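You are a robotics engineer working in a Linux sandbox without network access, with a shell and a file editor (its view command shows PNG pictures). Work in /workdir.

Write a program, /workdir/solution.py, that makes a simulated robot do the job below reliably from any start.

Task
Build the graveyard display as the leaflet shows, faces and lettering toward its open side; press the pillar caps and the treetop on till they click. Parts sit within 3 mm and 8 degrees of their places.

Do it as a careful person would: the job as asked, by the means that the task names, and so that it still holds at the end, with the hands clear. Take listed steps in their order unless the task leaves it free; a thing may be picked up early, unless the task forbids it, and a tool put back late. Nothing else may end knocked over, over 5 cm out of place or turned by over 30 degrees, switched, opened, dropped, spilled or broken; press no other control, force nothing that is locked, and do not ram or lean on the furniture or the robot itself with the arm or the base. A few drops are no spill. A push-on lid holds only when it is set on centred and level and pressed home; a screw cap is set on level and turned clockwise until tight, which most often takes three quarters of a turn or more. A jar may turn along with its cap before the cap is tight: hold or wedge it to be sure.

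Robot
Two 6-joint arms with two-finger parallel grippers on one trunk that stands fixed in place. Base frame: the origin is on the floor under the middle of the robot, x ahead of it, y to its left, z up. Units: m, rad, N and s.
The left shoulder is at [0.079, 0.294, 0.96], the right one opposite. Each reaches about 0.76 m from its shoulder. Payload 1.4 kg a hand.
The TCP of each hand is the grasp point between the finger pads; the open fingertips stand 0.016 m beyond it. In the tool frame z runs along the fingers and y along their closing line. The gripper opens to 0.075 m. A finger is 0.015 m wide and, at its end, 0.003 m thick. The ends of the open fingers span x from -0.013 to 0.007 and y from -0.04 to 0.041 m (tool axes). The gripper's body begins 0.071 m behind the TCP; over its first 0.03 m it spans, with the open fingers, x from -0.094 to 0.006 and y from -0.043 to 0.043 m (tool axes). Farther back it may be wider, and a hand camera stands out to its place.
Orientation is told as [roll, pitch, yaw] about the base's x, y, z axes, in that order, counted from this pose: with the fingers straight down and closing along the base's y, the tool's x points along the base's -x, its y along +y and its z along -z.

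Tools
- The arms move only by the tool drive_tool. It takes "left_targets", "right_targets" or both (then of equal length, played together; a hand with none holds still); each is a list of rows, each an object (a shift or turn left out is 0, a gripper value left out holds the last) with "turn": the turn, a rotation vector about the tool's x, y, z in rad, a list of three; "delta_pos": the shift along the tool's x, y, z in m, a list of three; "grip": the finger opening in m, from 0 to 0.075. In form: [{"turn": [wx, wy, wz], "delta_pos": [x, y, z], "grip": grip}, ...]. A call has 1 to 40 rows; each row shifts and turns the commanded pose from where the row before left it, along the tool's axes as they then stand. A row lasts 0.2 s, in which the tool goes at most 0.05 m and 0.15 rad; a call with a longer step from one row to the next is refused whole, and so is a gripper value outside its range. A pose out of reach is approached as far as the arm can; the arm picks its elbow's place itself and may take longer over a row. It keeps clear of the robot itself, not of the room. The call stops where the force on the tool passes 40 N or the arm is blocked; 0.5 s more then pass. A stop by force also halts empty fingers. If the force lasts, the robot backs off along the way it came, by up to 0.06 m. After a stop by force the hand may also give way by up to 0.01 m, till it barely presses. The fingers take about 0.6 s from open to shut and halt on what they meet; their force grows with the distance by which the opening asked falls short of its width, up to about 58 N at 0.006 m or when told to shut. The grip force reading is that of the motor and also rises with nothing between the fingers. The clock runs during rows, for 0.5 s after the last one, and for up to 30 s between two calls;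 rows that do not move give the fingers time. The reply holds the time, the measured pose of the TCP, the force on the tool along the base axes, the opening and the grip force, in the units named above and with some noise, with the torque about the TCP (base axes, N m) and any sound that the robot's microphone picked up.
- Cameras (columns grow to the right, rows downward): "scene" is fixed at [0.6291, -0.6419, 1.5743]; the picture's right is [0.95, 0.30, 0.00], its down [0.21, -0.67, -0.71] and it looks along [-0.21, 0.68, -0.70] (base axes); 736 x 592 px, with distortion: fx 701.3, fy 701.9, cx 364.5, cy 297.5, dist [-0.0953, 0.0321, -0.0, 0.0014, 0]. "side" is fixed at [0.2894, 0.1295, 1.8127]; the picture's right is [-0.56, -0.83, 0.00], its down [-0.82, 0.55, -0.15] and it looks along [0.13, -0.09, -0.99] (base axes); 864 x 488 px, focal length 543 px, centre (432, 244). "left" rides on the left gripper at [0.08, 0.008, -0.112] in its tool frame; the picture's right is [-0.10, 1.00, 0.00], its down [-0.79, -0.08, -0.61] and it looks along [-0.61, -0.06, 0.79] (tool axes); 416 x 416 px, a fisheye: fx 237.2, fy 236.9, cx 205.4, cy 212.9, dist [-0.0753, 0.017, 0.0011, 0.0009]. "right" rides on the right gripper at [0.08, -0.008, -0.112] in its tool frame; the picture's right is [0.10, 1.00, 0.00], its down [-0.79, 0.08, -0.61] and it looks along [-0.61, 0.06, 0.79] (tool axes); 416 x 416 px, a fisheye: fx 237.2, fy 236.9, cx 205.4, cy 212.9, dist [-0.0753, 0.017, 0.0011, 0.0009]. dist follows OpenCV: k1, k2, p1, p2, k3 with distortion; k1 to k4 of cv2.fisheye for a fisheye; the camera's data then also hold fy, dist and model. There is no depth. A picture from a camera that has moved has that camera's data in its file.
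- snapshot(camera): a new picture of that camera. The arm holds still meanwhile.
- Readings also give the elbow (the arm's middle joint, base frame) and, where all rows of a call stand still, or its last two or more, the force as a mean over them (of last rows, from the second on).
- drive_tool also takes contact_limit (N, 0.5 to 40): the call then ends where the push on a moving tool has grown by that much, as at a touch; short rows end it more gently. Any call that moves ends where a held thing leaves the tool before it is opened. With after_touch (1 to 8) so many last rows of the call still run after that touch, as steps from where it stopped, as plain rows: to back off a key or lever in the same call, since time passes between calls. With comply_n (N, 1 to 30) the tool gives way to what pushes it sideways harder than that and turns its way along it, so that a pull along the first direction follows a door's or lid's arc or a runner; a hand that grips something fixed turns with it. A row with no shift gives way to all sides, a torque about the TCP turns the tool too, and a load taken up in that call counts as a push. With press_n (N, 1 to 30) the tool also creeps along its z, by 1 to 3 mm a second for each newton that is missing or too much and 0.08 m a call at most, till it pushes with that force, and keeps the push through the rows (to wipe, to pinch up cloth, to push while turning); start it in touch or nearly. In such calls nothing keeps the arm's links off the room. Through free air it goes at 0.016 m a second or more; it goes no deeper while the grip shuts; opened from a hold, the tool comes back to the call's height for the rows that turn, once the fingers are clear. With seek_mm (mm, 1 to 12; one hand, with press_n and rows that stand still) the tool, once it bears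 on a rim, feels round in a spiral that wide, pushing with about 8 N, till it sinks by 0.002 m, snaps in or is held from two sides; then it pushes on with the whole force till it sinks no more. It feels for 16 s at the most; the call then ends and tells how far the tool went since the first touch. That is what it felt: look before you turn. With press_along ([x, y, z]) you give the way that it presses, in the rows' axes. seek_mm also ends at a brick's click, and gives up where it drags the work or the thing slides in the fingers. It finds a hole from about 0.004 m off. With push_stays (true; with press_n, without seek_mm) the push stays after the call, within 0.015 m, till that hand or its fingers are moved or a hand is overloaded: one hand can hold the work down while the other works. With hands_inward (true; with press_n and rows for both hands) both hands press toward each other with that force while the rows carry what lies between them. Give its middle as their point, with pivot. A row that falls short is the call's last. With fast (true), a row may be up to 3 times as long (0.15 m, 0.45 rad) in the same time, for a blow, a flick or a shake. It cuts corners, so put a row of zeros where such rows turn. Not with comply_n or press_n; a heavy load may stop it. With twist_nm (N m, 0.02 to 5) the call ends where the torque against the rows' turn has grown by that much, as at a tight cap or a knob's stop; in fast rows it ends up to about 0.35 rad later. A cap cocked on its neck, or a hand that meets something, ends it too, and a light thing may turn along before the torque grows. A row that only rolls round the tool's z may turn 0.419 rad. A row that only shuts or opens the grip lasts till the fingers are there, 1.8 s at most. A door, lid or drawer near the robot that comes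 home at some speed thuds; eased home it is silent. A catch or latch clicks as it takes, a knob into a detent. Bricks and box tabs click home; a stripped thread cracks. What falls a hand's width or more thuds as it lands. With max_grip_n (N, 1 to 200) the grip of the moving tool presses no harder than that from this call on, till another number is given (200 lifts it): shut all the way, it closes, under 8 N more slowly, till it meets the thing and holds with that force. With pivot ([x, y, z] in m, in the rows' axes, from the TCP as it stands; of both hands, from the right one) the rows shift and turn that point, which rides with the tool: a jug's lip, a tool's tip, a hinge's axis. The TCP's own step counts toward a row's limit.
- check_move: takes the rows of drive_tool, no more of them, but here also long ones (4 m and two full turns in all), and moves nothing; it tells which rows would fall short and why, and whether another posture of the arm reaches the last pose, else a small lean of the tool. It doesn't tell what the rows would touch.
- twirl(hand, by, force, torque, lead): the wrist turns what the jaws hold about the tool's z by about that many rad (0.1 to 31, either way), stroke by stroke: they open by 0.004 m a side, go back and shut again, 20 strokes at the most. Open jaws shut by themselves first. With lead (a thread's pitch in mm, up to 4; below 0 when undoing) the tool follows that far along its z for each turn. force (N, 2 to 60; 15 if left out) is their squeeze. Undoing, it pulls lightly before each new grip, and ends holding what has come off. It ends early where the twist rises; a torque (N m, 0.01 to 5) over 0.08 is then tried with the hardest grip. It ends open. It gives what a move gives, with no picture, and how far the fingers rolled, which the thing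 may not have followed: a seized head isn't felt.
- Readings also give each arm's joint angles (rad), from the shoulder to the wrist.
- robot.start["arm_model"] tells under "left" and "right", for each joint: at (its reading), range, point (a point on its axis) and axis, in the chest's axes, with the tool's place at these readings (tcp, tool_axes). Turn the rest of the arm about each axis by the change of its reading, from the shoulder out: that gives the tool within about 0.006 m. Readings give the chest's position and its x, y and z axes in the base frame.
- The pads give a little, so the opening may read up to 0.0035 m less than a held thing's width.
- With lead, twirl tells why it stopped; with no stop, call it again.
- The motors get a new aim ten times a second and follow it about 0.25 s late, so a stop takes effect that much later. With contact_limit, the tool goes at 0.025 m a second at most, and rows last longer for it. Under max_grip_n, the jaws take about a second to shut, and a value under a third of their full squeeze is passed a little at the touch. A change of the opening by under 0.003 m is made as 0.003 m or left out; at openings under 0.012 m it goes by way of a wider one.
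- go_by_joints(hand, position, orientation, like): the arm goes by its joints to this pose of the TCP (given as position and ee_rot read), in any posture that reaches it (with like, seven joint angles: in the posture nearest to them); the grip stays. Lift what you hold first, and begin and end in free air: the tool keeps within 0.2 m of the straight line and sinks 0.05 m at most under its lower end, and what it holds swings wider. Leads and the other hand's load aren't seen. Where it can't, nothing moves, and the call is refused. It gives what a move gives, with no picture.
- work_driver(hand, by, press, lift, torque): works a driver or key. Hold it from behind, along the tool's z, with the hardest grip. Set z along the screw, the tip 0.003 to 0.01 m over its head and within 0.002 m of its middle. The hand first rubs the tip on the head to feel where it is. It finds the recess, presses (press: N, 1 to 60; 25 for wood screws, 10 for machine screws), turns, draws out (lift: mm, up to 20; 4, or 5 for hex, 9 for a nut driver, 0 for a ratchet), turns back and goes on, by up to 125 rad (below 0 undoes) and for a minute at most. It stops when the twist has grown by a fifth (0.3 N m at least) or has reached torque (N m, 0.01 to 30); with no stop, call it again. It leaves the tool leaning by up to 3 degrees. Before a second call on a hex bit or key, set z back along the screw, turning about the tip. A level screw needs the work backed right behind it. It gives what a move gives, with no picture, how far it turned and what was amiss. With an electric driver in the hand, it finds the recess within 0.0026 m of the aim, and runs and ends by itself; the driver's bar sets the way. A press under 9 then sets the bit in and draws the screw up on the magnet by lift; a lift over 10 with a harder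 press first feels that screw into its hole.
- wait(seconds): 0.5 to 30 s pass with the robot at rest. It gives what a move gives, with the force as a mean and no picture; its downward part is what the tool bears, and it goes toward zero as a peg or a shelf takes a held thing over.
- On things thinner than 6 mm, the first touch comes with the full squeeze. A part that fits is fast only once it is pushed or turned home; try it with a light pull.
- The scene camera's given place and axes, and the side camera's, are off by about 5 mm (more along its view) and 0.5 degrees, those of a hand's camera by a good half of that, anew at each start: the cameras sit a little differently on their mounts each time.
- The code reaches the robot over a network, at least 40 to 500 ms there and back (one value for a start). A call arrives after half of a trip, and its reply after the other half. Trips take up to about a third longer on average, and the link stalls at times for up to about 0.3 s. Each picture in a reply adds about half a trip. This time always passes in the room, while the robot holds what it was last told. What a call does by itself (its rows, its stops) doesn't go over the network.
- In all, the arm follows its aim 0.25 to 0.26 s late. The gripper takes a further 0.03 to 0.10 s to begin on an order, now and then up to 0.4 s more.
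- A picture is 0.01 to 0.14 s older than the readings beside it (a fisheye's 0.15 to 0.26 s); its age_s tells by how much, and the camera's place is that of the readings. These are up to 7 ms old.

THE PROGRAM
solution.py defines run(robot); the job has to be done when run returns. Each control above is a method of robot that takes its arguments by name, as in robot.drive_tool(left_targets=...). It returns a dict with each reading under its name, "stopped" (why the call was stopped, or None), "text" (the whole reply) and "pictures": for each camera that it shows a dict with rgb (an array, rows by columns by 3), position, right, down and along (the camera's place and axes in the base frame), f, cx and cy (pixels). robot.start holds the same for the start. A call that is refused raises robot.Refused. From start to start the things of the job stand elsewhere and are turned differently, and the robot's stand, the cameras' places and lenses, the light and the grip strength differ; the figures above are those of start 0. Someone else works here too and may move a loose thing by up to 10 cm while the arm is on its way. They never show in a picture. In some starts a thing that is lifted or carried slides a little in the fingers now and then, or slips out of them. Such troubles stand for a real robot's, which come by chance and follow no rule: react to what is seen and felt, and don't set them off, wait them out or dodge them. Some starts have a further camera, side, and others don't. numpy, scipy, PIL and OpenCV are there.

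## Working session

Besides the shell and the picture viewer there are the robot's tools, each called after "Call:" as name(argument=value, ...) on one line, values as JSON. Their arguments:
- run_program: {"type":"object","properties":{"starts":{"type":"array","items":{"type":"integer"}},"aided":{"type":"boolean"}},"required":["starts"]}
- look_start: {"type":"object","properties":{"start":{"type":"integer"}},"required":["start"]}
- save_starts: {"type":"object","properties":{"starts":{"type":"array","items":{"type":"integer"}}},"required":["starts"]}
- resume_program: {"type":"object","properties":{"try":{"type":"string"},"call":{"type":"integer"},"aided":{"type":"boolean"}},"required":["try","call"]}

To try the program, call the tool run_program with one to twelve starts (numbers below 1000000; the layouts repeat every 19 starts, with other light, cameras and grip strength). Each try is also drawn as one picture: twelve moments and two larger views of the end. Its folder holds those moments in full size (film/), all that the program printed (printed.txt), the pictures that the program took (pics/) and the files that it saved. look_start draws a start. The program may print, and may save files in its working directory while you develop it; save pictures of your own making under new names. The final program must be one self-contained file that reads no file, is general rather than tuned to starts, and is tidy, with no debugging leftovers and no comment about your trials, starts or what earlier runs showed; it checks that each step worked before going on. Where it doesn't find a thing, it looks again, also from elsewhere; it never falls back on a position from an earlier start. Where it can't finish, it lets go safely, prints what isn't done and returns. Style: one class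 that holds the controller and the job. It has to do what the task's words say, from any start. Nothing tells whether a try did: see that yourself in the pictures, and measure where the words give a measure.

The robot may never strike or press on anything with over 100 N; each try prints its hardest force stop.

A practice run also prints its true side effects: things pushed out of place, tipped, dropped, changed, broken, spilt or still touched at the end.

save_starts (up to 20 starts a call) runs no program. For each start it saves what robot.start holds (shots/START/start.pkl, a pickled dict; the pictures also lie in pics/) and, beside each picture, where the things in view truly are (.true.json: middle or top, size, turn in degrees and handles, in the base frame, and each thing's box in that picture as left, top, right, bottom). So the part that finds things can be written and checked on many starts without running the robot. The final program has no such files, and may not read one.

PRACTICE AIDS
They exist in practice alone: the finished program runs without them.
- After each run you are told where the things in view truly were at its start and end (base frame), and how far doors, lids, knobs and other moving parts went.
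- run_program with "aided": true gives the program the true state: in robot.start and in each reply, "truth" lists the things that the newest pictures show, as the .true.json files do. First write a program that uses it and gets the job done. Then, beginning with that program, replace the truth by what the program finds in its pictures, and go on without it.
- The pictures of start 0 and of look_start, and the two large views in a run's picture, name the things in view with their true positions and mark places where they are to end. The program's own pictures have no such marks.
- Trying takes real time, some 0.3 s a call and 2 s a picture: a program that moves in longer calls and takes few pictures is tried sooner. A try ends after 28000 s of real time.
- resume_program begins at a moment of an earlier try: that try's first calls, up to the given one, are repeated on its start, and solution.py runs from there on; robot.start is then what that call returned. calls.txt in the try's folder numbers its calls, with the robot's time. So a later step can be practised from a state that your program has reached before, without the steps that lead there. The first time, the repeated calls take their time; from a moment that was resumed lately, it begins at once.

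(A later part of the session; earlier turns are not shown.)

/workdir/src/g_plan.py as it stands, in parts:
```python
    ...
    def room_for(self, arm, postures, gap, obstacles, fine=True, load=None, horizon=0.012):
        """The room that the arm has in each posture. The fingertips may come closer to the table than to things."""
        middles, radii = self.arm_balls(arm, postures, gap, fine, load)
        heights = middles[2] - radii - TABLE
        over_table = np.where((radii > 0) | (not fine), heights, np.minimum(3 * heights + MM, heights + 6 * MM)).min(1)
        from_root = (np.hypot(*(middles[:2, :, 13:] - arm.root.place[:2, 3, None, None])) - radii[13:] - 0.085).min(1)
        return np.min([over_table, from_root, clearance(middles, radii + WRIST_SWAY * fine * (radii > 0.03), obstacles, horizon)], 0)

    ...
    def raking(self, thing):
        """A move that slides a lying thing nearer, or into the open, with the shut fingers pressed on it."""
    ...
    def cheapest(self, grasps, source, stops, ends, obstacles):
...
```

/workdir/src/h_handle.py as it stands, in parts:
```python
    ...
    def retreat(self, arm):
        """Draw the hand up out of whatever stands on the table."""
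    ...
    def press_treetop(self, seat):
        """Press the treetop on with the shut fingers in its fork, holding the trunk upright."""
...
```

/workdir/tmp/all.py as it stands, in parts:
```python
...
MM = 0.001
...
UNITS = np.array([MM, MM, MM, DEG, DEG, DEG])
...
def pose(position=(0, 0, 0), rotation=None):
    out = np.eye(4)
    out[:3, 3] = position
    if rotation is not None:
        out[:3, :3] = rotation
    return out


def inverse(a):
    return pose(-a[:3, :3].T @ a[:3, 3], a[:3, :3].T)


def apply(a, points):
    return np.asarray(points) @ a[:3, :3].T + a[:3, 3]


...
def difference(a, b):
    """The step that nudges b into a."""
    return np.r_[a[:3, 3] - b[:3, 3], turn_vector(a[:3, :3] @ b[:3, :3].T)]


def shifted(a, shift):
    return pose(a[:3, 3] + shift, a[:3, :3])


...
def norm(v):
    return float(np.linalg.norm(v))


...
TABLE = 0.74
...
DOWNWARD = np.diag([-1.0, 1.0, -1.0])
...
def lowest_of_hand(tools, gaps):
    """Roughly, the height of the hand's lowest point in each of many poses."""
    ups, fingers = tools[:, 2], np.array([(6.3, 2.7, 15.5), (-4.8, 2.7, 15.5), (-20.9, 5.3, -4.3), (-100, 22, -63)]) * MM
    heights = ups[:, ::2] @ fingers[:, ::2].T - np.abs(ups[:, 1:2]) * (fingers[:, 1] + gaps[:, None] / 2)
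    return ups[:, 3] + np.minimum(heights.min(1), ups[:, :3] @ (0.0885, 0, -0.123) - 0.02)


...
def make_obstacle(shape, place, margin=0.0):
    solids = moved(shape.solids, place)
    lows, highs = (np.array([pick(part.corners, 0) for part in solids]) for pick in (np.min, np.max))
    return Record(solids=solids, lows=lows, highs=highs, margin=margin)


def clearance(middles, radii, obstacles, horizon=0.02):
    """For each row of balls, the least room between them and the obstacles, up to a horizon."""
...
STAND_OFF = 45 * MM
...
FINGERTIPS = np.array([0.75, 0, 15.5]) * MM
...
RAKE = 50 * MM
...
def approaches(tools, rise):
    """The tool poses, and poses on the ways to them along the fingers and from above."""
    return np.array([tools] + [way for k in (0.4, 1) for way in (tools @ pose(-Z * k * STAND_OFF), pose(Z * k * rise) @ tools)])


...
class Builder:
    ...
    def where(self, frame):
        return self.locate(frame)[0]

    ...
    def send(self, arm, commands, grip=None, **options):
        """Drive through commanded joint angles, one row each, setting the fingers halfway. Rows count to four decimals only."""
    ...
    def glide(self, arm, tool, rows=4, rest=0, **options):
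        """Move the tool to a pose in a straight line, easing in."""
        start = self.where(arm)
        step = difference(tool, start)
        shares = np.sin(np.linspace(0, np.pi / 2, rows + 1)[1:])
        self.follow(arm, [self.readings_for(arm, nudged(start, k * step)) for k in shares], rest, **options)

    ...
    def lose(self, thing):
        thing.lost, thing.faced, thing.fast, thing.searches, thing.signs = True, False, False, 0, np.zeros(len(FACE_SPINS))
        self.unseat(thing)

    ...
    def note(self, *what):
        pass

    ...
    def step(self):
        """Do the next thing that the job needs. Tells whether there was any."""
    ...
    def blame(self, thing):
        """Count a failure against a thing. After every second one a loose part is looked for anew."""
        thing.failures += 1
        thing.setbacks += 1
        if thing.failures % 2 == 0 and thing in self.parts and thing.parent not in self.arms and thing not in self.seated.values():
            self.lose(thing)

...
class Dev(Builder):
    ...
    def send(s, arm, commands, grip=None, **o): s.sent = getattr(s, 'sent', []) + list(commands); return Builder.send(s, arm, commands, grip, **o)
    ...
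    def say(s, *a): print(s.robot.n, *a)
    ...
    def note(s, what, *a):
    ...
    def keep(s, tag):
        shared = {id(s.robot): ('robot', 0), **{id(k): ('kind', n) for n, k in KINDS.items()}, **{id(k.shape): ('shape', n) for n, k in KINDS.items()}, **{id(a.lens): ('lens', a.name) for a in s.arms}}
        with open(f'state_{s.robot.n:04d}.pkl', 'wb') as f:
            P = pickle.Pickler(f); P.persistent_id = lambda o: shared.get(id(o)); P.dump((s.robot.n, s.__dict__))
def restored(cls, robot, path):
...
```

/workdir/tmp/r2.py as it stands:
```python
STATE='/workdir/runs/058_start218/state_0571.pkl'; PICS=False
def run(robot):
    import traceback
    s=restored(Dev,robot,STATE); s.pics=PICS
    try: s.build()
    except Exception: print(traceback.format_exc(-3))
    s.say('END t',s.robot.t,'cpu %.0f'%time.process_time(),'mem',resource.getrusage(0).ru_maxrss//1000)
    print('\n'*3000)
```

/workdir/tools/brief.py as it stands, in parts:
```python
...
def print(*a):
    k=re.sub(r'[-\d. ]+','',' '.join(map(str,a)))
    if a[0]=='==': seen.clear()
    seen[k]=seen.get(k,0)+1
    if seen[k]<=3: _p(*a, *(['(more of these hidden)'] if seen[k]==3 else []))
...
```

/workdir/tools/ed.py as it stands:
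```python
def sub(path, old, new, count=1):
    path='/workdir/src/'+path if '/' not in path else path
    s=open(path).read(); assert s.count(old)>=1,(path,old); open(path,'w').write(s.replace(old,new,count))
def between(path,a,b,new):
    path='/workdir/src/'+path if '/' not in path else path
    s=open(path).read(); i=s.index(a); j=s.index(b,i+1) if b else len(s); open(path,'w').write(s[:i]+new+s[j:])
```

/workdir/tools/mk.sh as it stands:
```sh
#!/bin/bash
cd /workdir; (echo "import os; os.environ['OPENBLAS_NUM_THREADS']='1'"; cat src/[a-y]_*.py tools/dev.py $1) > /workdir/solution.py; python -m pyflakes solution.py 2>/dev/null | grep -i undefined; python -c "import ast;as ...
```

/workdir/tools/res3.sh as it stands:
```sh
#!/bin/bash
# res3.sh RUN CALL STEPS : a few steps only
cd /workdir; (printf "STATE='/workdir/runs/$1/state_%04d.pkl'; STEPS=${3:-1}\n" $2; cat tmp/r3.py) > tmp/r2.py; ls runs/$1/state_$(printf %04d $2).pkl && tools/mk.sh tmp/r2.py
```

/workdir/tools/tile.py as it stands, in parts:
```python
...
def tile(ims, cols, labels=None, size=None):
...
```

```bash
cd /workdir && grep -v '^$' runs/059_start218/printed.txt | cut -c1-190 | head -150; cat tmp/dryA.txt
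```

```text
573   rack q0.61 s1.8 b0.50 
575   rack q0.66 s1.4 b0.49 
577   plinth q0.52 s1.6 b0.43 
577   rack q0.64 s1.7 b0.50 
577 FOUND fence [633.2 195.4 756.6] up [0.0 1.0 0.0] yaw 90 [5785.8 7236.9 6673.7] 
577   rake left 21.86 [-48.6 11.9 -0.0] [1.8 3.0 11.5]
580   fence q0.48 s1.4 b0.78 
582   landed [0.9 -1.0 3.5 -0.1 -0.5 0.1] [-1.5 0.0 0.5]
584   landed [3.0 -1.1 3.1 -0.3 -0.7 0.0] [-1.9 0.7 -0.1]
586   landed [-0.1 -0.5 1.3 0.0 -0.6 0.1] [-1.2 -0.7 0.6]
587   raked [-2.8 -0.8 -3.7 -0.1 1.0 -0.3] [-0.9 -0.3 7.5]
588   raked [-7.1 0.4 -5.9 -0.7 -1.0 -0.2] [6.4 -1.3 5.5]
589   raked [-14.4 2.2 -6.0 -1.3 -2.2 0.1] [6.8 -1.3 4.3]
590   raked [-25.7 5.4 -5.9 -1.3 -2.2 0.2] [6.4 -1.3 4.6]
591   raked [-37.4 8.0 -7.3 -1.3 -2.2 0.1] [9.6 -1.6 3.1]
595   plinth q0.40 s4.4 b0.46 
595   rack q0.50 s2.4 b0.58 
597   plinth q0.49 s1.6 b0.41 
597   rack q0.55 s1.1 b0.55 
599   plinth q0.22 s2.0 b0.53 
599   rack q0.62 s1.7 b0.47 
599   stand q0.14 s2.8 b0.62 
601   plinth q0.35 s1.1 b0.48 
601   rack q0.57 s3.2 b0.56 
601   stand q0.13 s1.3 b0.53 
603   plinth q0.51 s1.5 b0.42 
603   rack q0.59 s1.1 b0.51 
603 FOUND fence [640.6 196.5 756.6] up [0.0 1.0 0.0] yaw 89 [5249.0 7617.6 6999.4] 
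603   rake left 22.06 [-47.7 14.9 -0.0] [2.4 3.0 30.2]
606   fence q0.68 s1.7 b0.80 
608   landed [1.9 -0.4 3.9 -0.1 -0.8 0.0] [-2.8 0.6 0.3]
610   landed [2.4 -0.3 3.4 -0.2 -1.0 -0.1] [-3.8 -0.1 3.2]
612   landed [2.1 0.4 3.5 -0.2 -1.3 0.2] [-1.4 0.2 0.5]
614   landed [2.0 -0.5 3.5 -0.3 -1.6 0.2] [-1.6 0.0 0.9]
615   raked [-1.6 -0.1 -2.2 0.0 0.6 -0.1] [0.3 0.2 6.6]
616   ! stopped in row 5 (left hand): the arm was blocked (hand on something outside); the commanded pose is now the measured one ['stopped in row 5 (left hand): the arm was blocked (hand on
616   raked [-6.8 3.4 4.2 0.0 -1.7 0.1] [1.6 -0.7 8.8]
617   ! stopped in row 5 (left hand): the arm was blocked (hand on something outside); the commanded pose is now the measured one ['stopped in row 5 (left hand): the arm was blocked (hand on
617   raked [-24.8 7.8 -0.1 0.2 0.1 0.2] [4.4 -1.7 7.1]
618   ! stopped in row 5 (left hand): the arm was blocked (hand on something outside); the commanded pose is now the measured one ['stopped in row 5 (left hand): the arm was blocked (hand on
618   raked [-30.5 9.3 0.8 -0.4 -2.1 0.1] [0.4 0.1 0.2]
619   ! stopped in row 5 (left hand): the arm was blocked (hand on something outside); the commanded pose is now the measured one ['stopped in row 5 (left hand): the arm was blocked (hand on
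619   raked [-42.3 12.0 2.1 -0.6 -2.0 -0.1] [6.3 -1.4 4.9]
623   plinth q0.47 s2.1 b0.46 
623   rack q0.40 s1.4 b0.52 
625   plinth q0.19 s2.3 b0.59 
625   rack q0.56 s1.2 b0.42 
627   plinth q0.31 s0.9 b0.45 
627   rack q0.47 s1.3 b0.58 
629   plinth q0.47 s1.1 b0.49 
629   rack q0.52 s0.5 b0.55 
631   plinth q0.25 s1.8 b0.51 
631   rack q0.69 s1.7 b0.44 
631   stand q0.14 s0.7 b0.50 
631 FOUND fence [643.1 196.0 756.6] up [0.0 1.0 0.0] yaw 90 [5720.1 7808.5 7138.2] 
631   rake left 22.02 [-48.5 12.3 -0.0] [0.6 3.0 10.6]
634   fence q0.47 s1.3 b0.77 
636   landed [0.5 -0.1 4.5 -0.3 -0.6 0.2] [-1.6 0.2 0.6]
638   landed [0.2 0.0 1.4 -0.2 -0.3 0.1] [-4.0 1.1 2.1]
639   raked [-1.6 -0.2 -3.0 0.0 0.5 -0.2] [2.3 -0.5 6.0]
640   raked [-8.5 0.6 -7.4 -0.6 -1.0 -0.4] [9.4 -1.7 2.8]
641   ! stopped in row 5 (left hand): the arm was blocked (hand on something outside); the commanded pose is now the measured one ['stopped in row 5 (left hand): the arm was blocked (hand on
641   raked [-9.3 1.0 3.9 -1.5 -4.5 -0.4] [6.1 -1.4 4.7]
642   ! stopped in row 5 (left hand): the arm was blocked (hand on something outside); the commanded pose is now the measured one ['stopped in row 5 (left hand): the arm was blocked (hand on
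642   raked [-32.6 6.6 2.6 -0.8 -0.8 -0.2] [6.4 -1.3 4.9]
643   raked [-47.2 10.2 -6.8 -0.6 0.4 -0.2] [11.3 -1.9 1.4]
647   plinth q0.38 s3.2 b0.47 
647   rack q0.46 s1.9 b0.51 
649   plinth q0.43 s0.8 b0.47 
649   rack q0.51 s1.4 b0.52 
651   plinth q0.26 s2.1 b0.51 
651   rack q0.54 s1.9 b0.49 
653   plinth q0.37 s1.8 b0.45 
653   rack q0.45 s2.2 b0.50 
655   plinth q0.49 s1.3 b0.42 
655   rack q0.60 s0.6 b0.52 
655 FOUND fence [649.7 195.8 756.6] up [0.0 1.0 0.0] yaw 90 [5289.7 7271.3 6671.9] 
655   rake left 22.35 [-48.0 14.0 -0.0] [4.2 3.0 33.0]
658   fence q0.53 s1.5 b0.80 
660   landed [2.4 -1.2 3.5 -0.2 -0.6 0.0] [-2.8 -0.2 0.2]
662   landed [1.5 -0.8 3.1 -0.0 -0.8 0.1] [-2.4 0.2 2.7]
664   landed [2.1 -0.6 2.9 -0.2 -1.4 0.2] [-3.5 1.3 1.1]
666   landed [2.3 -0.3 3.0 -0.1 -1.4 0.2] [-2.3 0.8 1.5]
667   raked [-1.7 -0.2 -2.4 -0.0 0.6 -0.1] [-0.8 0.2 7.2]
668   raked [-13.9 5.7 -4.6 0.7 0.8 0.6] [0.6 -0.6 9.3]
669   raked [-25.7 9.3 -4.5 0.6 0.5 0.6] [1.9 -0.6 9.3]
670   ! stopped in row 5 (left hand): the arm was blocked (hand on something outside); the commanded pose is now the measured one ['stopped in row 5 (left hand): the arm was blocked (hand on
670   raked [-28.4 10.8 -0.9 0.1 -2.1 0.8] [4.5 -1.4 7.2]
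671   raked [-42.6 12.7 -7.9 -0.9 -1.1 -0.1] [11.2 -1.4 1.9]
675   plinth q0.36 s1.4 b0.39 
675   rack q0.41 s2.7 b0.61 
677   plinth q0.32 s1.2 b0.43 
677   rack q0.55 s1.5 b0.56 
679   plinth q0.53 s1.9 b0.47 
679   rack q0.54 s2.4 b0.53 
681   plinth q0.27 s2.3 b0.49 
681   rack q0.47 s2.0 b0.43 
681   stand q0.13 s1.3 b0.50 
683   plinth q0.49 s1.6 b0.41 
683   rack q0.52 s0.8 b0.55 
685   lag [0.3 2.1 3.4 11.6 3.6 -6.3] s27
686   plinth q0.22 s2.2 b0.51 
686   stand q0.10 s1.4 b0.64 
688   plinth q0.21 s2.9 b0.57 
688   rack q0.17 s2.5 b0.56 
688   stand q0.10 s1.5 b0.88 
688 FOUND fence [654.3 195.6 756.6] up [0.0 1.0 0.0] yaw 89 [5374.6 7137.1 6571.9] 
688   rake left 22.45 [-49.1 9.2 -0.0] [-2.6 3.0 31.4]
692   fence q0.67 s1.1 b0.72 
694   landed [2.2 0.1 3.4 -0.0 -0.8 -0.2] [-1.4 1.1 1.4]
696   landed [2.1 -0.4 3.0 -0.3 -1.0 -0.4] [-3.8 0.7 2.3]
698   landed [1.1 -0.6 3.3 -0.4 -1.0 -0.3] [-2.8 0.4 0.7]
700   landed [1.5 -0.1 3.3 -0.3 -1.3 -0.4] [-1.2 0.5 1.6]
701   raked [-1.5 0.1 -2.3 -0.1 0.5 0.1] [0.6 -0.2 6.6]
702   ! stopped in row 5 (left hand): the arm was blocked (hand on something outside); the commanded pose is now the measured one ['stopped in row 5 (left hand): the arm was blocked (hand on
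702   raked [-8.0 -1.4 4.5 -0.6 -1.8 -0.7] [1.9 -0.3 8.8]
703   ! stopped in row 5 (left hand): the arm was blocked (hand on something outside); the commanded pose is now the measured one ['stopped in row 5 (left hand): the arm was blocked (hand on
703   raked [-27.6 -1.2 0.3 -0.8 0.5 -1.1] [3.6 -1.5 7.1]
704   raked [-42.0 2.5 -8.8 -0.3 1.2 -0.5] [7.9 -2.5 5.2]
705   ! stopped in row 5 (left hand): the arm was blocked (hand on something outside); the commanded pose is now the measured one ['stopped in row 5 (left hand): the arm was blocked (hand on
705   raked [-44.5 3.4 -0.0 -0.1 -1.8 -0.5] [6.1 -2.4 9.6]
709   plinth q0.42 s1.6 b0.44 
709   rack q0.45 s0.8 b0.49 
711   plinth q0.33 s1.1 b0.43 
711   rack q0.59 s2.1 b0.43 
711   stand q0.13 s0.6 b0.50 
713   plinth q0.47 s1.6 b0.54 
713   rack q0.48 s1.8 b0.53 
716   plinth q0.25 s2.4 b0.51 
716   rack q0.66 s1.3 b0.37 
716   stand q0.11 s1.5 b0.65 
718   plinth q0.21 s1.6 b0.51 
718   rack q0.31 s0.8 b0.56 
718   stand q0.11 s1.8 b0.73 
720   plinth q0.17 s1.6 b0.54 
720   rack q0.55 s1.0 b0.51 
722   plinth q0.26 s1.4 b0.33 
722   rack q0.57 s1.6 b0.42 
722 FOUND fence [656.3 194.8 756.6] up [0.0 1.0 0.0] yaw 89 [4338.1 6843.0 5709.1] 
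722   rake left 22.52 [-50.0 -0.8 -0.0] [0.0 3.0 23.8]
726   fence q0.56 s1.8 b0.80 
728   landed [2.3 -0.9 3.4 0.0 -0.7 -0.0] [-2.3 0.6 0.1]
730   landed [1.5 0.5 3.1 -0.1 -0.8 0.1] [-3.4 0.5 1.4]
732   landed [1.5 0.2 3.2 -0.1 -0.9 0.1] [-2.7 -0.7 1.1]
734   landed [1.7 -0.7 3.3 0.0 -1.1 0.0] [-0.9 0.5 0.8]
735   raked [-1.7 0.1 -2.1 0.1 0.5 -0.1] [0.5 -0.4 6.9]
736   raked [-15.6 -0.4 -4.1 0.1 0.9 -0.3] [2.1 -0.0 8.7]
737   raked [-24.7 -0.1 -8.2 0.0 0.2 -0.4] [4.5 -0.2 7.0]
738   ! stopped in row 5 (left hand): the arm was blocked (hand on something outside); the commanded pose is now the measured one ['stopped in row 5 (left hand): the arm was blocked (hand on
738   raked [-19.7 -0.0 0.7 -0.7 -4.6 -0.1] [7.2 -0.4 4.9]
The graveyard display is built.
fixed0 moves 22 drags 1 cpu 28 {} [('doll', 5), ('treetop', 10)]
The graveyard display is built.
fixed1 moves 20 drags 0 cpu 29 {} [('yellow pumpkin', 5), ('mound', 4), ('treetop', 10)]
The graveyard display is built.
fixed2 moves 25 drags 0 cpu 38 {} [('headstone', 15), ('headstone', 7), ('back right cap', 13), ('front right cap', 11), ('front right cap', 6), ('treetop', 9), ('treetop', 5)]
The graveyard display is built.
fixed3 moves 22 drags 0 cpu 31 {} [('mound', 6), ('back right cap', 5), ('treetop', 8)]
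The graveyard display is built.
fixed4 moves 21 drags 1 cpu 21 {} [('mound', 5), ('treetop', 11), ('treetop', 5)]
The graveyard display is built.
fixed5 moves 27 drags 1 cpu 31 {} [('headstone', 4), ('doll', 6), ('back right cap', 4), ('treetop', 10), ('treetop', 6)]
The graveyard display is built.
fixed6 moves 26 drags 1 cpu 33 {} [('mound', 9), ('mound', 4), ('headstone', 12), ('ghost', 8), ('treetop', 9), ('treetop', 5)]
The graveyard display is built.
fixed7 moves 28 drags 1 cpu 63 {} [('cross', 10), ('trunk', 13), ('left fence', 6), ('right fence', 6), ('back right cap', 5), ('treetop', 15), ('treetop', 9), ('treetop', 5)]
The graveyard display is built.
fixed8 moves 24 drags 1 cpu 26 {} [('treetop', 25), ('treetop', 5)]
Setback: no way to move the pillar.
The graveyard display is built.
fixed9 moves 28 drags 1 cpu 37 {'no way to move the pillar:pillar': 1} [('headstone', 5), ('front right pillar', 16), ('right fence', 8), ('back right cap', 10), ('back right cap', 5), ('treetop', 10)]
```

```bash
cd /workdir && PYTHONPATH=tools python - <<'E'
from ed import *
between('src/g_plan.py','    def raking(self, thing):','    def cheapest(', '''    def raking(self, thing):
        """A move that slides a lying panel nearer, or into the open, with the shut fingertips hooked behind one of its edges."""
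        place, obstacles, chance, count, moves = self.where(thing), self.obstacles([thing]), self.chance, 600, []
        points, middle = apply(place, thing.kind.points), apply(place, thing.shape.middle)
        own, tools = [make_obstacle(thing.kind.bulk, place)], np.tile(np.eye(4), (count, 1, 1))
        for arm, edge in product(self.arms, np.array([(62.5, 0, 0), (-62.5, 0, 0), (0, 0, 22), (0, 0, -22)]) * MM):
            outward, spoke = (middle - arm.root.place[:3, 3]) * [1, 1, 0], place[:3, :3] @ edge
            shift = -RAKE * spoke * [1, 1, 0] / max(norm(spoke[:2]), MM)
            angles = chance.uniform((-0.8, -1.1, -np.pi), (0.8, 0, np.pi), (count, 3)) + X * np.arctan2(outward[1], outward[0])
            tools[:, :3, :3] = Rotation.from_euler("ZYZ", angles).as_matrix() @ DOWNWARD
            tools[:, :3, 3] = middle + spoke - 8 * MM * shift / RAKE - tools[:, :3, :3] @ FINGERTIPS
            tools[:, 2, 3] += middle[2] + spoke[2] - MM - lowest_of_hand(tools, np.zeros(count))
            postures, strain = self.strain(arm, np.concatenate([approaches(tools, STAND_OFF), [pose(shift + Z * 2 * MM) @ tools]]))
            blocked = -clearance((points + Z * 2 * MM + np.outer([0.3, 1], shift)[:, None]).transpose(2, 0, 1), np.zeros(len(points)),
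                                 obstacles, 0.005).sum()
            costs = 0.3 * strain.max(0) + 60 * norm(outward + shift) + 300 * blocked + chance.exponential(0.2 * thing.failures)
            for k in np.argsort(costs)[:60]:
                if np.isfinite(costs[k]) and self.room_for(arm, postures[:1, k], 0, own)[0] > 1.5 * MM:
                    if self.room_for(arm, postures[:, k], 0, obstacles).min() > 0.5 * MM:
                        moves.append(Record(arm=arm, grasp=inverse(place) @ shifted(tools[k], Z * 4 * MM), opening=0, shift=shift,
                                            cost=costs[k]))
                        break
        return min(moves, key=lambda move: move.cost, default=None)

''')
between('src/h_handle.py','        arm, start = move.arm, self.where(move.arm)\n        for share in (0, 0.25','    def press_treetop(', '''        arm, start = move.arm, shifted(self.where(thing) @ move.grasp, -Z * 8 * MM)
        self.glide(arm, start, 3, 1, free=False)
        self.note("raked", difference(self.where(arm), start) / UNITS, arm.force)
        self.glide(arm, shifted(start, move.shift), 10, 1, free=False)
        self.note("raked", difference(self.where(arm), start) / UNITS, arm.force)
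        thing.place = shifted(thing.place, move.shift)
        self.glide(arm, shifted(self.where(arm), Z * 20 * MM - 0.1 * move.shift), 3)
        self.lose(thing)
        self.retreat(arm)

''')
E
cat tools/ed.py; sed -n '/def rake(/,/def press_treetop/p' src/h_handle.py; cat tmp/t230.py
```

```text
def sub(path, old, new, count=1):
    path='/workdir/src/'+path if '/' not in path else path
    s=open(path).read(); assert s.count(old)>=1,(path,old); open(path,'w').write(s.replace(old,new,count))
def between(path,a,b,new):
    path='/workdir/src/'+path if '/' not in path else path
    s=open(path).read(); i=s.index(a); j=s.index(b,i+1) if b else len(s); open(path,'w').write(s[:i]+new+s[j:])
    def rake(self, thing):
        """Slide a lying fence that the fingers cannot pinch where it is, and look for it anew."""
        self.busy, move = thing, self.raking(thing)
        if not move:
            raise RuntimeError("the fence is out of reach")
        self.note("rake", move.arm.name, move.cost, move.shift * 1e3, apply(move.grasp, FINGERTIPS) * 1e3)
        self.reach(thing, move)
        arm, start = move.arm, shifted(self.where(thing) @ move.grasp, -Z * 8 * MM)
        self.glide(arm, start, 3, 1, free=False)
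        self.note("raked", difference(self.where(arm), start) / UNITS, arm.force)
        self.glide(arm, shifted(start, move.shift), 10, 1, free=False)
        self.note("raked", difference(self.where(arm), start) / UNITS, arm.force)
        thing.place = shifted(thing.place, move.shift)
        self.glide(arm, shifted(self.where(arm), Z * 20 * MM - 0.1 * move.shift), 3)
        self.lose(thing)
        self.retreat(arm)

    def press_treetop(self, seat):
exec(open('/workdir/tools/dry.py').read().replace("__name__=='__main__'","False"))
g=grasp_table(KINDS['fence']); print(g.costs.shape,(g.widths>.01).sum(), np.isfinite(g.costs[g.widths>.01]).sum(0))
s=dry('058_start218',571,go=False); s.quiet=False
t=[t for t in s.all('fence') if t not in s.seated.values()][0]; print(t.lost,t.parent is None,f1(t.place[:3,3]*1e3))
seat=[x for x in SEATS if x.name=='right fence'][0]; s.busy=t
for dx in (0,-.03,-.05,-.1,-.15):
    P=t.place.copy(); t.place=shifted(P,[dx,0,-.0146*(dx<-.09)])
    t0=time.process_time(); m=s.plan([t],s.seat_pose(seat)@FACE_SPINS[:1],seat); print(dx,time.process_time()-t0)
    if m: s.note('plan',t,'fence',m)
    else: m=s.raking(t); print('rake',m and (m.arm.name,m.cost,m.shift,180-lean_of(t.place@m.grasp)/DEG))
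    t.place=P
```

```bash
cd /workdir && sed -i 's/for dx in (0,-.03,-.05,-.1,-.15):/for dx in (0,-.05,.075,-.1):/; s/-.0146\*(dx<-.09)/-.0146*(abs(dx)>.07)/; s/m.shift,180-lean_of(t.place@m.grasp)\/DEG/m.shift,180-lean_of(t.place@m.grasp)\/DEG,(t.place@m.grasp)[2,:3]/' tmp/t230.py && time python tmp/t230.py
```

```text
(165, 26) 70 [70  0  0  0  0  0  0  0  0  0  0  0  0 70  0  0  0  0  0  0  0  0  0  0  0  0]
True True [634.3 195.4 756.6]
0 0.594137189
rake ('left', np.float64(31.743820938632915), array([-0.05,  0.  , -0.  ]), np.float64(61.98658906268035), array([-0.65,  0.6 , -0.47]))
-0.05 0.7249571189999999
rake ('left', np.float64(31.21268886863145), array([-0.05,  0.  , -0.  ]), np.float64(59.14944743294939), array([-0.67,  0.54, -0.51]))
0.075 0.3839812760000001
rake ('left', np.float64(40.32850272366555), array([ 0.  ,  0.05, -0.  ]), np.float64(55.1741800676095), array([-0.62,  0.54, -0.57]))
-0.1 0.522073191
571 PLAN t0 cpu4 fence [534.3 195.4] left cost 17.9 to [646.6 245.4] tilts 50 50 w44 z22 lean False
real	0m4.148s
user	0m3.792s
sys	0m0.189s
```

```bash
cd /workdir && tools/res3.sh 058_start218 571 7 && cat > tmp/r3.py <<'E'
def run(robot):
    import traceback
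    s=restored(Dev,robot,STATE); s.pics=False
    for a in s.arms: s.send(a,[a.command],max_grip_n=200)
    for _ in range(STEPS):
        s.keep('')
        try: s.step()
        except Exception as e:
            s.say('TROUBLE', e if type(e) is RuntimeError else traceback.format_exc(-3))
            if s.busy: s.blame(s.busy)
            for a in s.arms: s.retreat(a)
    s.keep(''); s.say('END t',s.robot.t)
    print('\n'*3000)
E
tools/res3.sh 058_start218 571 8
```

```text
runs/058_start218/state_0571.pkl
runs/058_start218/state_0571.pkl
```

Call:
resume_program(try="058_start218", call=571)

```text
start 218: the program ran to its end; ended at 1407 s after 62 calls; force stops 0; side effects: none; picture: runs/060_start218/film.png
truly, at the start (base frame, m): display plinth middle [0.615, 0.004, 0.753], turned -85.0 degrees; stone pillar middle [0.442, 0.208, 0.772], turned 154.0 degrees; stone pillar middle [0.534, 0.183, 0.772], turned 24.0 degrees; stone pillar middle [0.804, 0.235, 0.772], turned 28.0 degrees; stone pillar middle [0.491, 0.225, 0.772], turned -103.0 degrees; fence panel middle [0.685, 0.205, 0.766], turned -90.0 degrees; fence panel middle [0.647, 0.205, 0.766], turned -90.0 degrees; fence panel middle [0.609, 0.205, 0.766], turned -90.0 degrees; headstone middle [0.492, 0.065, 0.767], turned -175.0 degrees; stone cross middle [0.65, -0.191, 0.773], turned -90.0 degrees; tree trunk middle [0.65, -0.245, 0.78], turned -90.0 degrees; moss mound middle [0.531, -0.196, 0.753], turned -41.0 degrees; orange model pumpkin middle [0.438, -0.261, 0.755], turned -95.0 degrees; yellow model pumpkin middle [0.439, -0.032, 0.752], turned -13.0 degrees; model ghost middle [0.493, -0.012, 0.76], turned 170.0 degrees; tiny doll middle [0.569,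 -0.251, 0.762], turned -30.0 degrees
truly, at the end (base frame, m): display plinth middle [0.487, 0.009, 0.753], turned -84.0 degrees; stone pillar middle [0.548, 0.084, 0.776], turned -174.0 degrees; stone pillar middle [0.412, 0.069, 0.776], turned 6.0 degrees; stone pillar middle [0.427, -0.066, 0.776], turned 7.0 degrees; stone pillar middle [0.563, -0.052, 0.776], turned -84.0 degrees; fence panel middle [0.48, 0.076, 0.778], turned 6.0 degrees; fence panel middle [0.658, 0.199, 0.756], turned -91.0 degrees; fence panel middle [0.556, 0.015, 0.778], turned -84.0 degrees; headstone middle [0.526, 0.009, 0.771], turned -83.0 degrees; stone cross middle [0.53, -0.029, 0.773], turned -84.0 degrees; tree trunk middle [0.519, 0.049, 0.779], turned -54.0 degrees; moss mound middle [0.492, 0.005, 0.757], turned 96.0 degrees; orange model pumpkin middle [0.486, -0.033, 0.771], turned 117.0 degrees; yellow model pumpkin middle [0.442, 0.041, 0.768], turned 162.0 degrees; model ghost middle [0.481, 0.047, 0.776], turned -82.0 degrees; tiny doll middle [0.44, -0.002, 0.778], turned -84.0 degrees
```

```bash
cd /workdir && grep -v '^$' runs/060_start218/printed.txt | grep -v "^[0-9]*   \(rack\|plinth\|stand\) q" | cut -c1-170 | head -120
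```

```text
579 FOUND fence [634.0 195.6 756.6] up [0.0 1.0 0.0] yaw 89 [5801.9 7203.1 6731.7] 
579   rake left 31.87 [-50.0 0.6 -0.0] [-0.0 31.8 52.0]
582   fence q0.79 s1.6 b0.70 
584   landed [0.9 -0.6 0.9 -0.3 -0.5 0.2] [-1.1 1.9 0.6]
585   raked [-0.3 -0.9 -0.3 -0.1 -0.1 -0.1] [-2.4 0.4 1.1]
586   raked [-49.7 -0.2 0.9 0.1 -0.1 0.1] [1.0 -1.0 -0.8]
595 FOUND fence [633.3 195.6 756.6] up [0.0 1.0 0.0] yaw 90 [5616.2 6957.4 6448.1] 
595   rake left 31.70 [-50.0 -0.1 -0.0] [0.0 16.7 52.0]
598   fence q0.78 s0.5 b0.72 
600   landed [0.0 -0.7 1.8 -0.4 -0.6 0.1] [-1.0 0.7 0.8]
601   raked [-1.3 -0.2 -0.2 0.1 0.1 -0.2] [-1.0 0.4 1.2]
602   raked [-49.7 0.3 -0.0 0.3 -0.0 -0.2] [1.4 -0.7 -1.3]
612 FOUND fence [632.4 195.7 756.6] up [0.0 1.0 0.0] yaw 90 [5232.5 6230.2 5793.7] 
612   rake left 33.64 [-50.0 0.3 -0.0] [0.0 25.4 52.0]
615   fence q0.64 s2.6 b0.73 
617   landed [-0.2 -0.1 1.5 -0.0 -0.5 0.2] [-1.5 -0.7 1.3]
618   raked [-0.7 -0.6 0.2 0.1 -0.1 -0.1] [-1.1 -0.3 0.8]
619   raked [-49.7 0.4 -0.2 0.2 0.1 -0.1] [1.7 0.1 -0.2]
628 FOUND fence [632.9 195.6 756.6] up [0.0 1.0 0.0] yaw 90 [4864.0 5926.7 5480.5] 
628   rake left 31.62 [-50.0 -0.0 -0.0] [-0.0 23.1 52.0]
631   fence q1.01 s0.7 b0.68 
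631 TROUBLE the fence is not where it was
633 END t 1407.1
```

```bash
cd /workdir && PYTHONPATH=tools python - <<'E'
from ed import *
sub('src/g_plan.py','''            tools[:, 2, 3] += middle[2] + spoke[2] - MM - lowest_of_hand(tools, np.zeros(count))
''','''            tools[:, 2, 3] += np.abs(tools[:, 2, :2]) @ (5.5 * MM, 2.7 * MM) - MM
''')
sub('src/g_plan.py','''            for k in np.argsort(costs)[:60]:''','''            costs[lowest_of_hand(tools, np.zeros(count)) < TABLE] = np.inf
            for k in np.argsort(costs)[:100]:''')
E
sed -i 's/(t.place@m.grasp)\[2,:3\]/(t.place@m.grasp)[2,:3],apply(m.grasp,FINGERTIPS)*1e3/' tmp/t230.py; python tmp/t230.py
```

```text
(165, 26) 70 [70  0  0  0  0  0  0  0  0  0  0  0  0 70  0  0  0  0  0  0  0  0  0  0  0  0]
True True [634.3 195.4 756.6]
0 0.5617006159999999
rake ('left', np.float64(31.80084213028502), array([-0.05,  0.  , -0.  ]), np.float64(50.77274406083717), array([-0.66,  0.4 , -0.63]), array([-0.  ,  7.73, 52.  ]))
-0.05 0.6541527219999999
rake ('left', np.float64(31.2342996071269), array([-0.05,  0.  , -0.  ]), np.float64(45.099787527462865), array([-0.7 , -0.08, -0.71]), array([-0.  ,  7.09, 52.  ]))
0.075 0.3503429340000004
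rake ('left', np.float64(40.32851141677848), array([ 0.  ,  0.05, -0.  ]), np.float64(55.1741800676095), array([-0.62,  0.54, -0.57]), array([-70.5 ,   7.86,  22.  ]))
-0.1 0.48069187400000013
571 PLAN t0 cpu4 fence [534.3 195.4] left cost 17.9 to [646.6 245.4] tilts 50 50 w44 z22 lean False
```

```bash
cd /workdir && tools/res3.sh 058_start218 571 9
```

```text
runs/058_start218/state_0571.pkl
```

Call:
resume_program(try="058_start218", call=571)

```text
start 218: the program ran to its end; ended at 1616 s after 145 calls; force stops 0; side effects: none; picture: runs/061_start218/film.png
truly, at the start (base frame, m): display plinth middle [0.615, 0.004, 0.753], turned -85.0 degrees; stone pillar middle [0.442, 0.208, 0.772], turned 154.0 degrees; stone pillar middle [0.534, 0.183, 0.772], turned 24.0 degrees; stone pillar middle [0.804, 0.235, 0.772], turned 28.0 degrees; stone pillar middle [0.491, 0.225, 0.772], turned -103.0 degrees; fence panel middle [0.685, 0.205, 0.766], turned -90.0 degrees; fence panel middle [0.647, 0.205, 0.766], turned -90.0 degrees; fence panel middle [0.609, 0.205, 0.766], turned -90.0 degrees; headstone middle [0.492, 0.065, 0.767], turned -175.0 degrees; stone cross middle [0.65, -0.191, 0.773], turned -90.0 degrees; tree trunk middle [0.65, -0.245, 0.78], turned -90.0 degrees; moss mound middle [0.531, -0.196, 0.753], turned -41.0 degrees; orange model pumpkin middle [0.438, -0.261, 0.755], turned -95.0 degrees; yellow model pumpkin middle [0.439, -0.032, 0.752], turned -13.0 degrees; model ghost middle [0.493, -0.012, 0.76], turned 170.0 degrees; tiny doll middle [0.569, -0.251, 0.762], turned -30.0 degrees
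truly, at the end (base frame, m): display plinth middle [0.488, 0.009, 0.753], turned -84.0 degrees; stone pillar middle [0.548, 0.084, 0.776], turned -174.0 degrees; stone pillar middle [0.412, 0.069, 0.776], turned 6.0 degrees; stone pillar middle [0.427, -0.066, 0.776], turned 6.0 degrees; stone pillar middle [0.563, -0.051, 0.776], turned -84.0 degrees; fence panel middle [0.481, 0.076, 0.778], turned 6.0 degrees; fence panel middle [0.495, -0.059, 0.778], turned 6.0 degrees; fence panel middle [0.556, 0.017, 0.778], turned -84.0 degrees; headstone middle [0.526, 0.009, 0.771], turned -83.0 degrees; stone cross middle [0.53, -0.029, 0.773], turned -84.0 degrees; tree trunk middle [0.52, 0.049, 0.779], turned -54.0 degrees; moss mound middle [0.492, 0.005, 0.757], turned 97.0 degrees; orange model pumpkin middle [0.486, -0.033, 0.771], turned 117.0 degrees; yellow model pumpkin middle [0.442, 0.04, 0.768], turned 162.0 degrees; model ghost middle [0.481, 0.047, 0.776], turned -82.0 degrees; tiny doll middle [0.44, -0.002, 0.778], turned -84.0 degrees
```

```bash
cd /workdir && grep -v '^$' runs/061_start218/printed.txt | grep -v "^[0-9]*   \(rack\|plinth\|stand\) q" | cut -c1-170 | head -120
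```

```text
579 FOUND fence [632.7 195.8 756.6] up [0.0 1.0 0.0] yaw 89 [5925.1 7261.7 6742.3] 
579   rake left 31.82 [-50.0 0.6 -0.0] [-0.0 7.1 52.0]
582   fence q0.54 s2.6 b0.87 
584   landed [0.4 -0.8 0.9 -0.0 -0.3 -0.5] [-1.3 0.5 0.4]
585   raked [-0.5 0.1 0.1 -0.1 0.1 0.1] [-2.9 0.4 0.5]
586   raked [-47.1 0.6 3.9 -0.2 -0.6 -0.1] [2.2 0.0 -0.9]
595 FOUND fence [594.1 188.2 756.6] up [0.0 1.0 0.0] yaw 99 [5139.0 6837.9 6071.9] 
595 PLAN t1298 cpu10 right fence [594.1 188.2] left cost 20.7 to [646.5 245.0] tilts 50 50 w44 z22 lean False
597   fence q0.68 s1.7 b0.72 
599   landed [1.9 0.0 1.4 -0.0 -0.4 -0.2] [-1.9 -0.5 -0.5]
602   landed [0.7 0.4 1.2 -0.2 -0.6 -0.1] [0.9 0.3 -0.5]
604   grip 42.5 of 44.0, 58.8 N
606   fence q0.45 s1.4 b1.00  held [-19.1 -22.0 43.9]
608   fence q0.43 s0.9 b1.00  held [-18.9 -21.8 44.2]
612   fence q0.43 s0.9 b0.67 
612 PLAN t1332 cpu11 right fence [643.4 244.9] left cost 8.6 to right fence tilts 69 30 w4 z39 lean True
614   fence q0.33 s2.6 b0.53 
616   landed [-0.2 0.7 0.5 -0.3 -0.0 -0.2] [-2.1 -1.5 0.1]
617   soft 4.10 17.00 2.35
617   grip 4.1 of 4.0, 17.0 N
618   pull 2.50 3.30 12.40 [0.4 -0.9 6.1 -1.0 -0.4 -0.7]
619   pull 3.20 3.30 12.10 [1.3 -0.8 10.6 -1.2 -0.9 -0.9]
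620   pull 3.90 3.30 12.60 [1.9 -1.0 18.1 -1.6 -1.3 -1.1]
623   swing 0 0 0.00
623   fence q0.47 s2.0 b1.00  held [-6.5 -0.0 60.6]
625   swing 4 4 65.46
625   fence q0.30 s1.4 b1.00  held [-9.3 0.0 62.7]
625   pillar q0.10 s1.5 b0.50 
625   pillar q0.20 s1.6 b0.55 
627   hover [-1.3 0.0 9.5] aside [0.0 0.0] F 0.08
628   swing 0 0 0.00
628   fence q0.25 s0.8 b1.00  held [-10.3 -0.1 62.9]
628   pillar q0.09 s1.5 b0.54 
628   pillar q0.32 s1.2 b0.35 
630   hover [1.3 -1.4 0.3] aside [0.0 0.0] F -0.1
633   hover [-0.1 0.2 0.3] aside [0.0 0.0] F -0.7
634   try [0.8 1.9 -7.0] aside [0.0 0.0] F -0.3
639   down [0.7 0.4 1.4] aside [0.0 0.0] F 1.4
642   fence q0.26 s0.7 b0.61 
642 PLACED right fence [0.4 0.1 -0.0 0.5 0.5 0.2] True
644   opinion yellow pumpkin q0.27 s1.0 b0.72 [0.5 0.2 nan -0.8 -2.0 nan]
644   opinion orange pumpkin q0.44 s0.4 b0.63 [nan -0.2 0.3 -0.2 -0.6 nan]
644   opinion mound q0.21 s1.0 b0.54 [nan -0.6 nan -0.6 2.0 -0.0]
644   opinion cross q0.23 s1.2 b0.60 [nan -0.3 -1.1 0.4 1.7 0.9]
644   opinion headstone q0.14 s0.6 b0.50 [nan -0.5 0.2 0.1 0.7 0.3]
644   opinion doll q0.48 s1.1 b0.43 [nan 0.1 0.2 0.4 -0.3 4.4]
644   opinion ghost q0.09 s0.5 b0.57 [-0.1 -0.2 nan 0.3 0.9 -1.6]
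644   opinion trunk q0.10 s1.2 b0.79 [-0.0 0.0 nan 2.0 2.2 nan]
644   opinion pillar q0.23 s3.1 b0.63 [1.8 2.3 nan 2.5 -1.8 1.2]
644   opinion pillar q0.31 s0.8 b0.54 [nan -0.3 nan -0.3 -0.2 -2.4]
644   opinion pillar q0.25 s0.7 b0.40 [0.3 -0.7 nan -0.3 -0.0 -1.1]
644   opinion pillar q0.31 s1.0 b0.52 [nan -0.9 0.2 0.1 0.3 1.2]
644   opinion fence q0.36 s1.6 b0.73 [-1.1 -0.8 nan -2.4 0.2 1.1]
644   opinion fence q0.34 s2.3 b0.64 [-1.0 -2.0 nan 1.8 -0.3 0.4]
644   opinion fence q0.47 s3.7 b0.74 [-1.8 0.4 -2.2 -0.2 7.8 -0.2]
646   opinion yellow pumpkin q0.28 s1.0 b0.85 [-0.2 0.2 nan 1.9 1.5 nan]
646   opinion orange pumpkin q0.39 s1.0 b0.82 [0.1 0.3 nan 2.5 -0.5 nan]
646   opinion mound q0.27 s0.7 b0.60 [0.2 nan nan -0.9 0.4 0.3]
646   opinion cross q0.19 s1.9 b0.50 [0.7 nan 0.9 1.9 -1.1 5.4]
646   opinion headstone q0.17 s1.3 b0.62 [0.8 nan 0.1 0.9 -0.7 4.1]
646   opinion doll q0.52 s0.4 b0.40 [-0.1 0.3 nan 0.5 0.5 -0.3]
646   opinion ghost q0.10 s0.4 b0.60 [-0.1 nan nan -0.6 -0.2 -0.8]
646   opinion trunk q0.14 s2.7 b0.83 [1.9 nan nan 1.2 1.0 nan]
646   opinion pillar q0.19 s1.0 b0.57 [-0.9 nan 0.0 -1.2 0.5 -0.5]
646   opinion pillar q0.26 s1.6 b0.62 [nan nan nan 1.0 -1.1 0.1]
646   opinion pillar q0.18 s1.3 b0.51 [0.8 -1.0 nan -0.5 -1.2 -1.1]
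646   opinion pillar q0.20 s1.3 b0.46 [-0.8 -0.9 nan -0.7 0.8 0.2]
646   opinion fence q0.35 s2.3 b0.66 [-0.3 -0.8 -1.5 -5.0 0.2 0.7]
646   opinion fence q0.32 s1.7 b0.70 [1.3 -0.8 nan -1.2 -1.9 1.5]
646   opinion fence q0.44 s1.9 b0.70 [-1.4 -0.9 nan -1.3 2.1 -1.5]
648   lag [1.0 1.3 6.3 7.5 4.9 -7.5] s33
649   opinion yellow pumpkin q0.20 s0.4 b0.49 [nan -0.2 0.3 nan nan nan]
649   opinion orange pumpkin q0.45 s0.7 b0.66 [0.0 -0.1 nan -1.0 1.4 nan]
649   opinion mound q0.21 s2.1 b0.54 [nan -0.6 -0.5 -2.0 -2.9 4.4]
649   opinion cross q0.13 s1.3 b0.59 [nan -1.0 nan -0.1 0.9 0.3]
649   opinion headstone q0.14 s0.9 b0.56 [nan -0.4 nan 0.2 -1.1 -0.7]
649   opinion doll q0.32 s0.9 b0.35 [nan nan 0.1 0.9 -0.0 -3.3]
649   opinion ghost q0.10 s2.2 b0.39 [nan -0.2 0.8 -0.5 0.6 -9.1]
649   opinion trunk q0.24 s3.3 b0.49 [nan 0.0 -3.4 1.4 -1.6 nan]
649   opinion pillar q0.21 s3.0 b0.59 [nan 0.3 -2.7 -0.2 -5.3 -3.8]
649   opinion pillar q0.11 s1.6 b0.73 [-1.3 0.7 nan 0.5 1.2 -1.6]
649   opinion pillar q0.24 s1.3 b-0.06 [nan -0.5 1.4 -0.3 0.6 -3.2]
649   opinion pillar q0.22 s1.2 b0.29 [0.5 nan 0.7 -0.6 -0.3 0.3]
649   opinion fence q0.26 s1.6 b0.57 [nan -0.6 nan -2.0 -3.0 0.3]
649   opinion fence q0.42 s3.2 b0.64 [2.0 0.2 -1.1 0.4 -6.7 -1.2]
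649   opinion fence q0.31 s1.6 b0.65 [1.2 0.9 nan 0.1 -1.9 -0.8]
651   lag [2.6 1.5 4.2 11.9 -2.7 -16.3] s33
652   opinion yellow pumpkin q0.25 s0.4 b0.88 [0.3 0.1 nan 0.2 -0.3 nan]
652   opinion orange pumpkin q0.34 s1.1 b0.76 [0.4 0.0 nan 1.1 -2.3 nan]
652   opinion mound q0.16 s1.1 b0.64 [0.2 -0.8 nan -0.3 1.9 -1.3]
652   opinion cross q0.14 s0.7 b0.52 [0.3 0.2 0.5 1.2 -0.4 1.0]
652   opinion headstone q0.11 s1.3 b0.63 [1.1 0.1 nan 0.7 -1.0 1.2]
652   opinion doll q0.49 s0.5 b0.37 [0.1 0.3 nan 0.5 -0.5 -0.3]
652   opinion ghost q0.08 s0.4 b0.72 [-0.1 -0.2 nan -0.6 0.4 -0.6]
652   opinion trunk q0.13 s1.5 b0.71 [1.0 -1.0 nan 0.7 1.3 nan]
652   opinion pillar q0.15 s1.3 b0.63 [1.3 nan nan -0.8 -1.0 -0.3]
652   opinion pillar q0.18 s1.1 b0.51 [-0.3 -1.2 nan -0.6 0.3 -0.4]
652   opinion pillar q0.16 s0.7 b0.63 [nan -0.6 nan 0.0 0.6 -0.2]
652   opinion fence q0.34 s2.4 b0.69 [-0.5 -0.7 -1.8 -4.8 1.0 1.2]
652   opinion fence q0.29 s2.4 b0.49 [1.7 1.3 nan 1.3 -3.0 0.1]
652   opinion fence q0.33 s2.4 b0.78 [-1.3 0.4 -1.9 -1.4 3.9 -1.0]
652 PLACED right fence [-1.0 0.5 -1.9 2.7 -0.1 -0.6] True 4 4
652 PLACED left fence [1.4 0.4 -0.6 1.0 -1.6 -0.6] True 4 4
652 PLACED back fence [-0.3 -0.3 -1.5 -1.5 0.3 0.2] True 4 4
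652 PLACED front right pillar [0.0 -0.6 0.3 0.5 0.5 0.7] True 4 4
652 PLACED front left pillar [0.2 -0.3 0.8 0.1 0.2 -1.0] True 4 4
652 PLACED back right pillar [-0.6 -0.0 -0.0 -0.2 0.3 0.4] True 3 3
652 PLACED back left pillar [0.8 0.5 -0.0 -1.5 1.2 -0.2] True 4 4
652 PLACED trunk [-0.5 0.3 -3.1 -0.5 0.2 -0.4] True 4 4
652 PLACED ghost [-0.3 -0.2 0.6 -1.3 0.0 1.9] True 4 4
652 PLACED doll [-0.0 0.5 0.1 1.1 -0.3 -0.4] True 4 4
652 PLACED headstone [0.7 0.3 -0.2 0.2 -0.1 1.4] True 4 4
652 PLACED cross [0.2 0.2 0.5 -0.4 0.5 0.9] True 4 4
652 PLACED mound [0.4 -0.9 -0.2 -2.7 -0.0 0.4] True 4 4
652 PLACED orange pumpkin [-0.3 -0.1 0.6 0.2 -0.5 0.0] True 4 4
652 PLACED yellow pumpkin [-0.2 0.4 0.7 0.6 -0.6 -0.0] True 4 4
652 PLAN t1444 cpu29 back left cap [439.8 251.5] left cost 3.7 to back left cap tilts 20 20 w23 z7 lean False
655   cap q0.06 s0.2 b0.85 
657   landed [-0.8 0.8 0.4 -0.1 0.1 0.1] [-0.3 0.7 0.4]
658   grip 21.5 of 23.4, 58.4 N
```

```bash
cd /workdir; grep -n "PLAN\|TROUBLE\|PLACED" runs/058_start216/printed.txt | sed -n 1,22p | cut -c1-160; ls runs/058_start216/state_01*; tools/res3.sh 058_start216 173 3
```

```text
63:36 PLAN t122 cpu28 aside mound [428.2 -92.0] right cost 0.4 to [395.8 16.4] tilts 10 10 w24 z20 lean False
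72:52 PLAN t170 cpu31 aside ghost [449.7 18.7] left cost 0.4 to [289.7 52.0] tilts 0 0 w22 z12 lean False
80:67 PLAN t214 cpu33 aside pillar [497.6 -83.6] right cost 0.8 to [656.3 -302.7] tilts 30 30 w18 z24 lean False
88:81 PLAN t250 cpu35 aside cap [531.6 -120.6] right cost 1.0 to [332.3 94.2] tilts 0 0 w23 z7 lean False
102:105 PLAN t310 cpu38 yellow pumpkin [623.2 -227.7] right cost 4.0 to yellow pumpkin tilts 30 30 w23 z8 lean False
118:125 PLACED yellow pumpkin [0.1 0.1 0.2 0.3 0.0 0.2] True
119:125 PLAN t350 cpu40 orange pumpkin [560.0 -242.5] right cost 1.1 to orange pumpkin tilts 0 0 w30 z11 lean False
136:149 PLACED orange pumpkin [-0.2 0.0 0.1 -0.1 0.2 0.2] True
137:149 PLAN t406 cpu42 mound [394.6 15.2] right cost 3.7 to mound tilts 20 20 w32 z19 lean False
155:173 PLACED mound [-0.1 -0.1 -0.1 -0.3 0.2 0.5] True
156:173 PLAN t454 cpu45 cross [773.9 -139.7] right cost 9.7 to cross tilts 69 68 w12 z53 lean True
164:185 PLAN t484 cpu46 cross [778.8 -141.7] right cost 6.9 to cross tilts 69 65 w12 z53 lean False
169:190 TROUBLE the cross's place is not in sight
190:201 PLACED mound [-0.3 -0.4 -0.1 -0.4 -3.2 0.0] True 4 4
191:201 PLACED orange pumpkin [-0.3 -0.1 0.6 -0.1 0.1 0.2] True 4 4
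192:201 PLACED yellow pumpkin [0.4 0.2 0.4 0.0 -0.5 0.2] True 4 4
193:201 PLAN t544 cpu50 cross [238.3 -449.2] right cost 6.7 to cross tilts 15 63 w12 z53 lean False
198:207 TROUBLE the cross's place is not in sight
221:217 PLACED mound [-0.5 -0.0 0.3 -0.4 -1.7 0.0] True 4 4
222:217 PLACED orange pumpkin [-0.1 -0.1 1.1 1.1 -0.3 0.2] True 3 3
223:217 PLACED yellow pumpkin [0.5 0.2 0.7 0.2 -0.0 0.2] True 4 4
224:217 PLAN t599 cpu54 aside cross [517.7 -96.2] right cost 3.8 to [599.8 -260.4] tilts 7 63 w12 z53 lean False
runs/058_start216/state_0105.pkl
runs/058_start216/state_0125.pkl
runs/058_start216/state_0149.pkl
runs/058_start216/state_0173.pkl
runs/058_start216/state_0185.pkl
runs/058_start216/state_0190.pkl
runs/058_start216/state_0173.pkl
```

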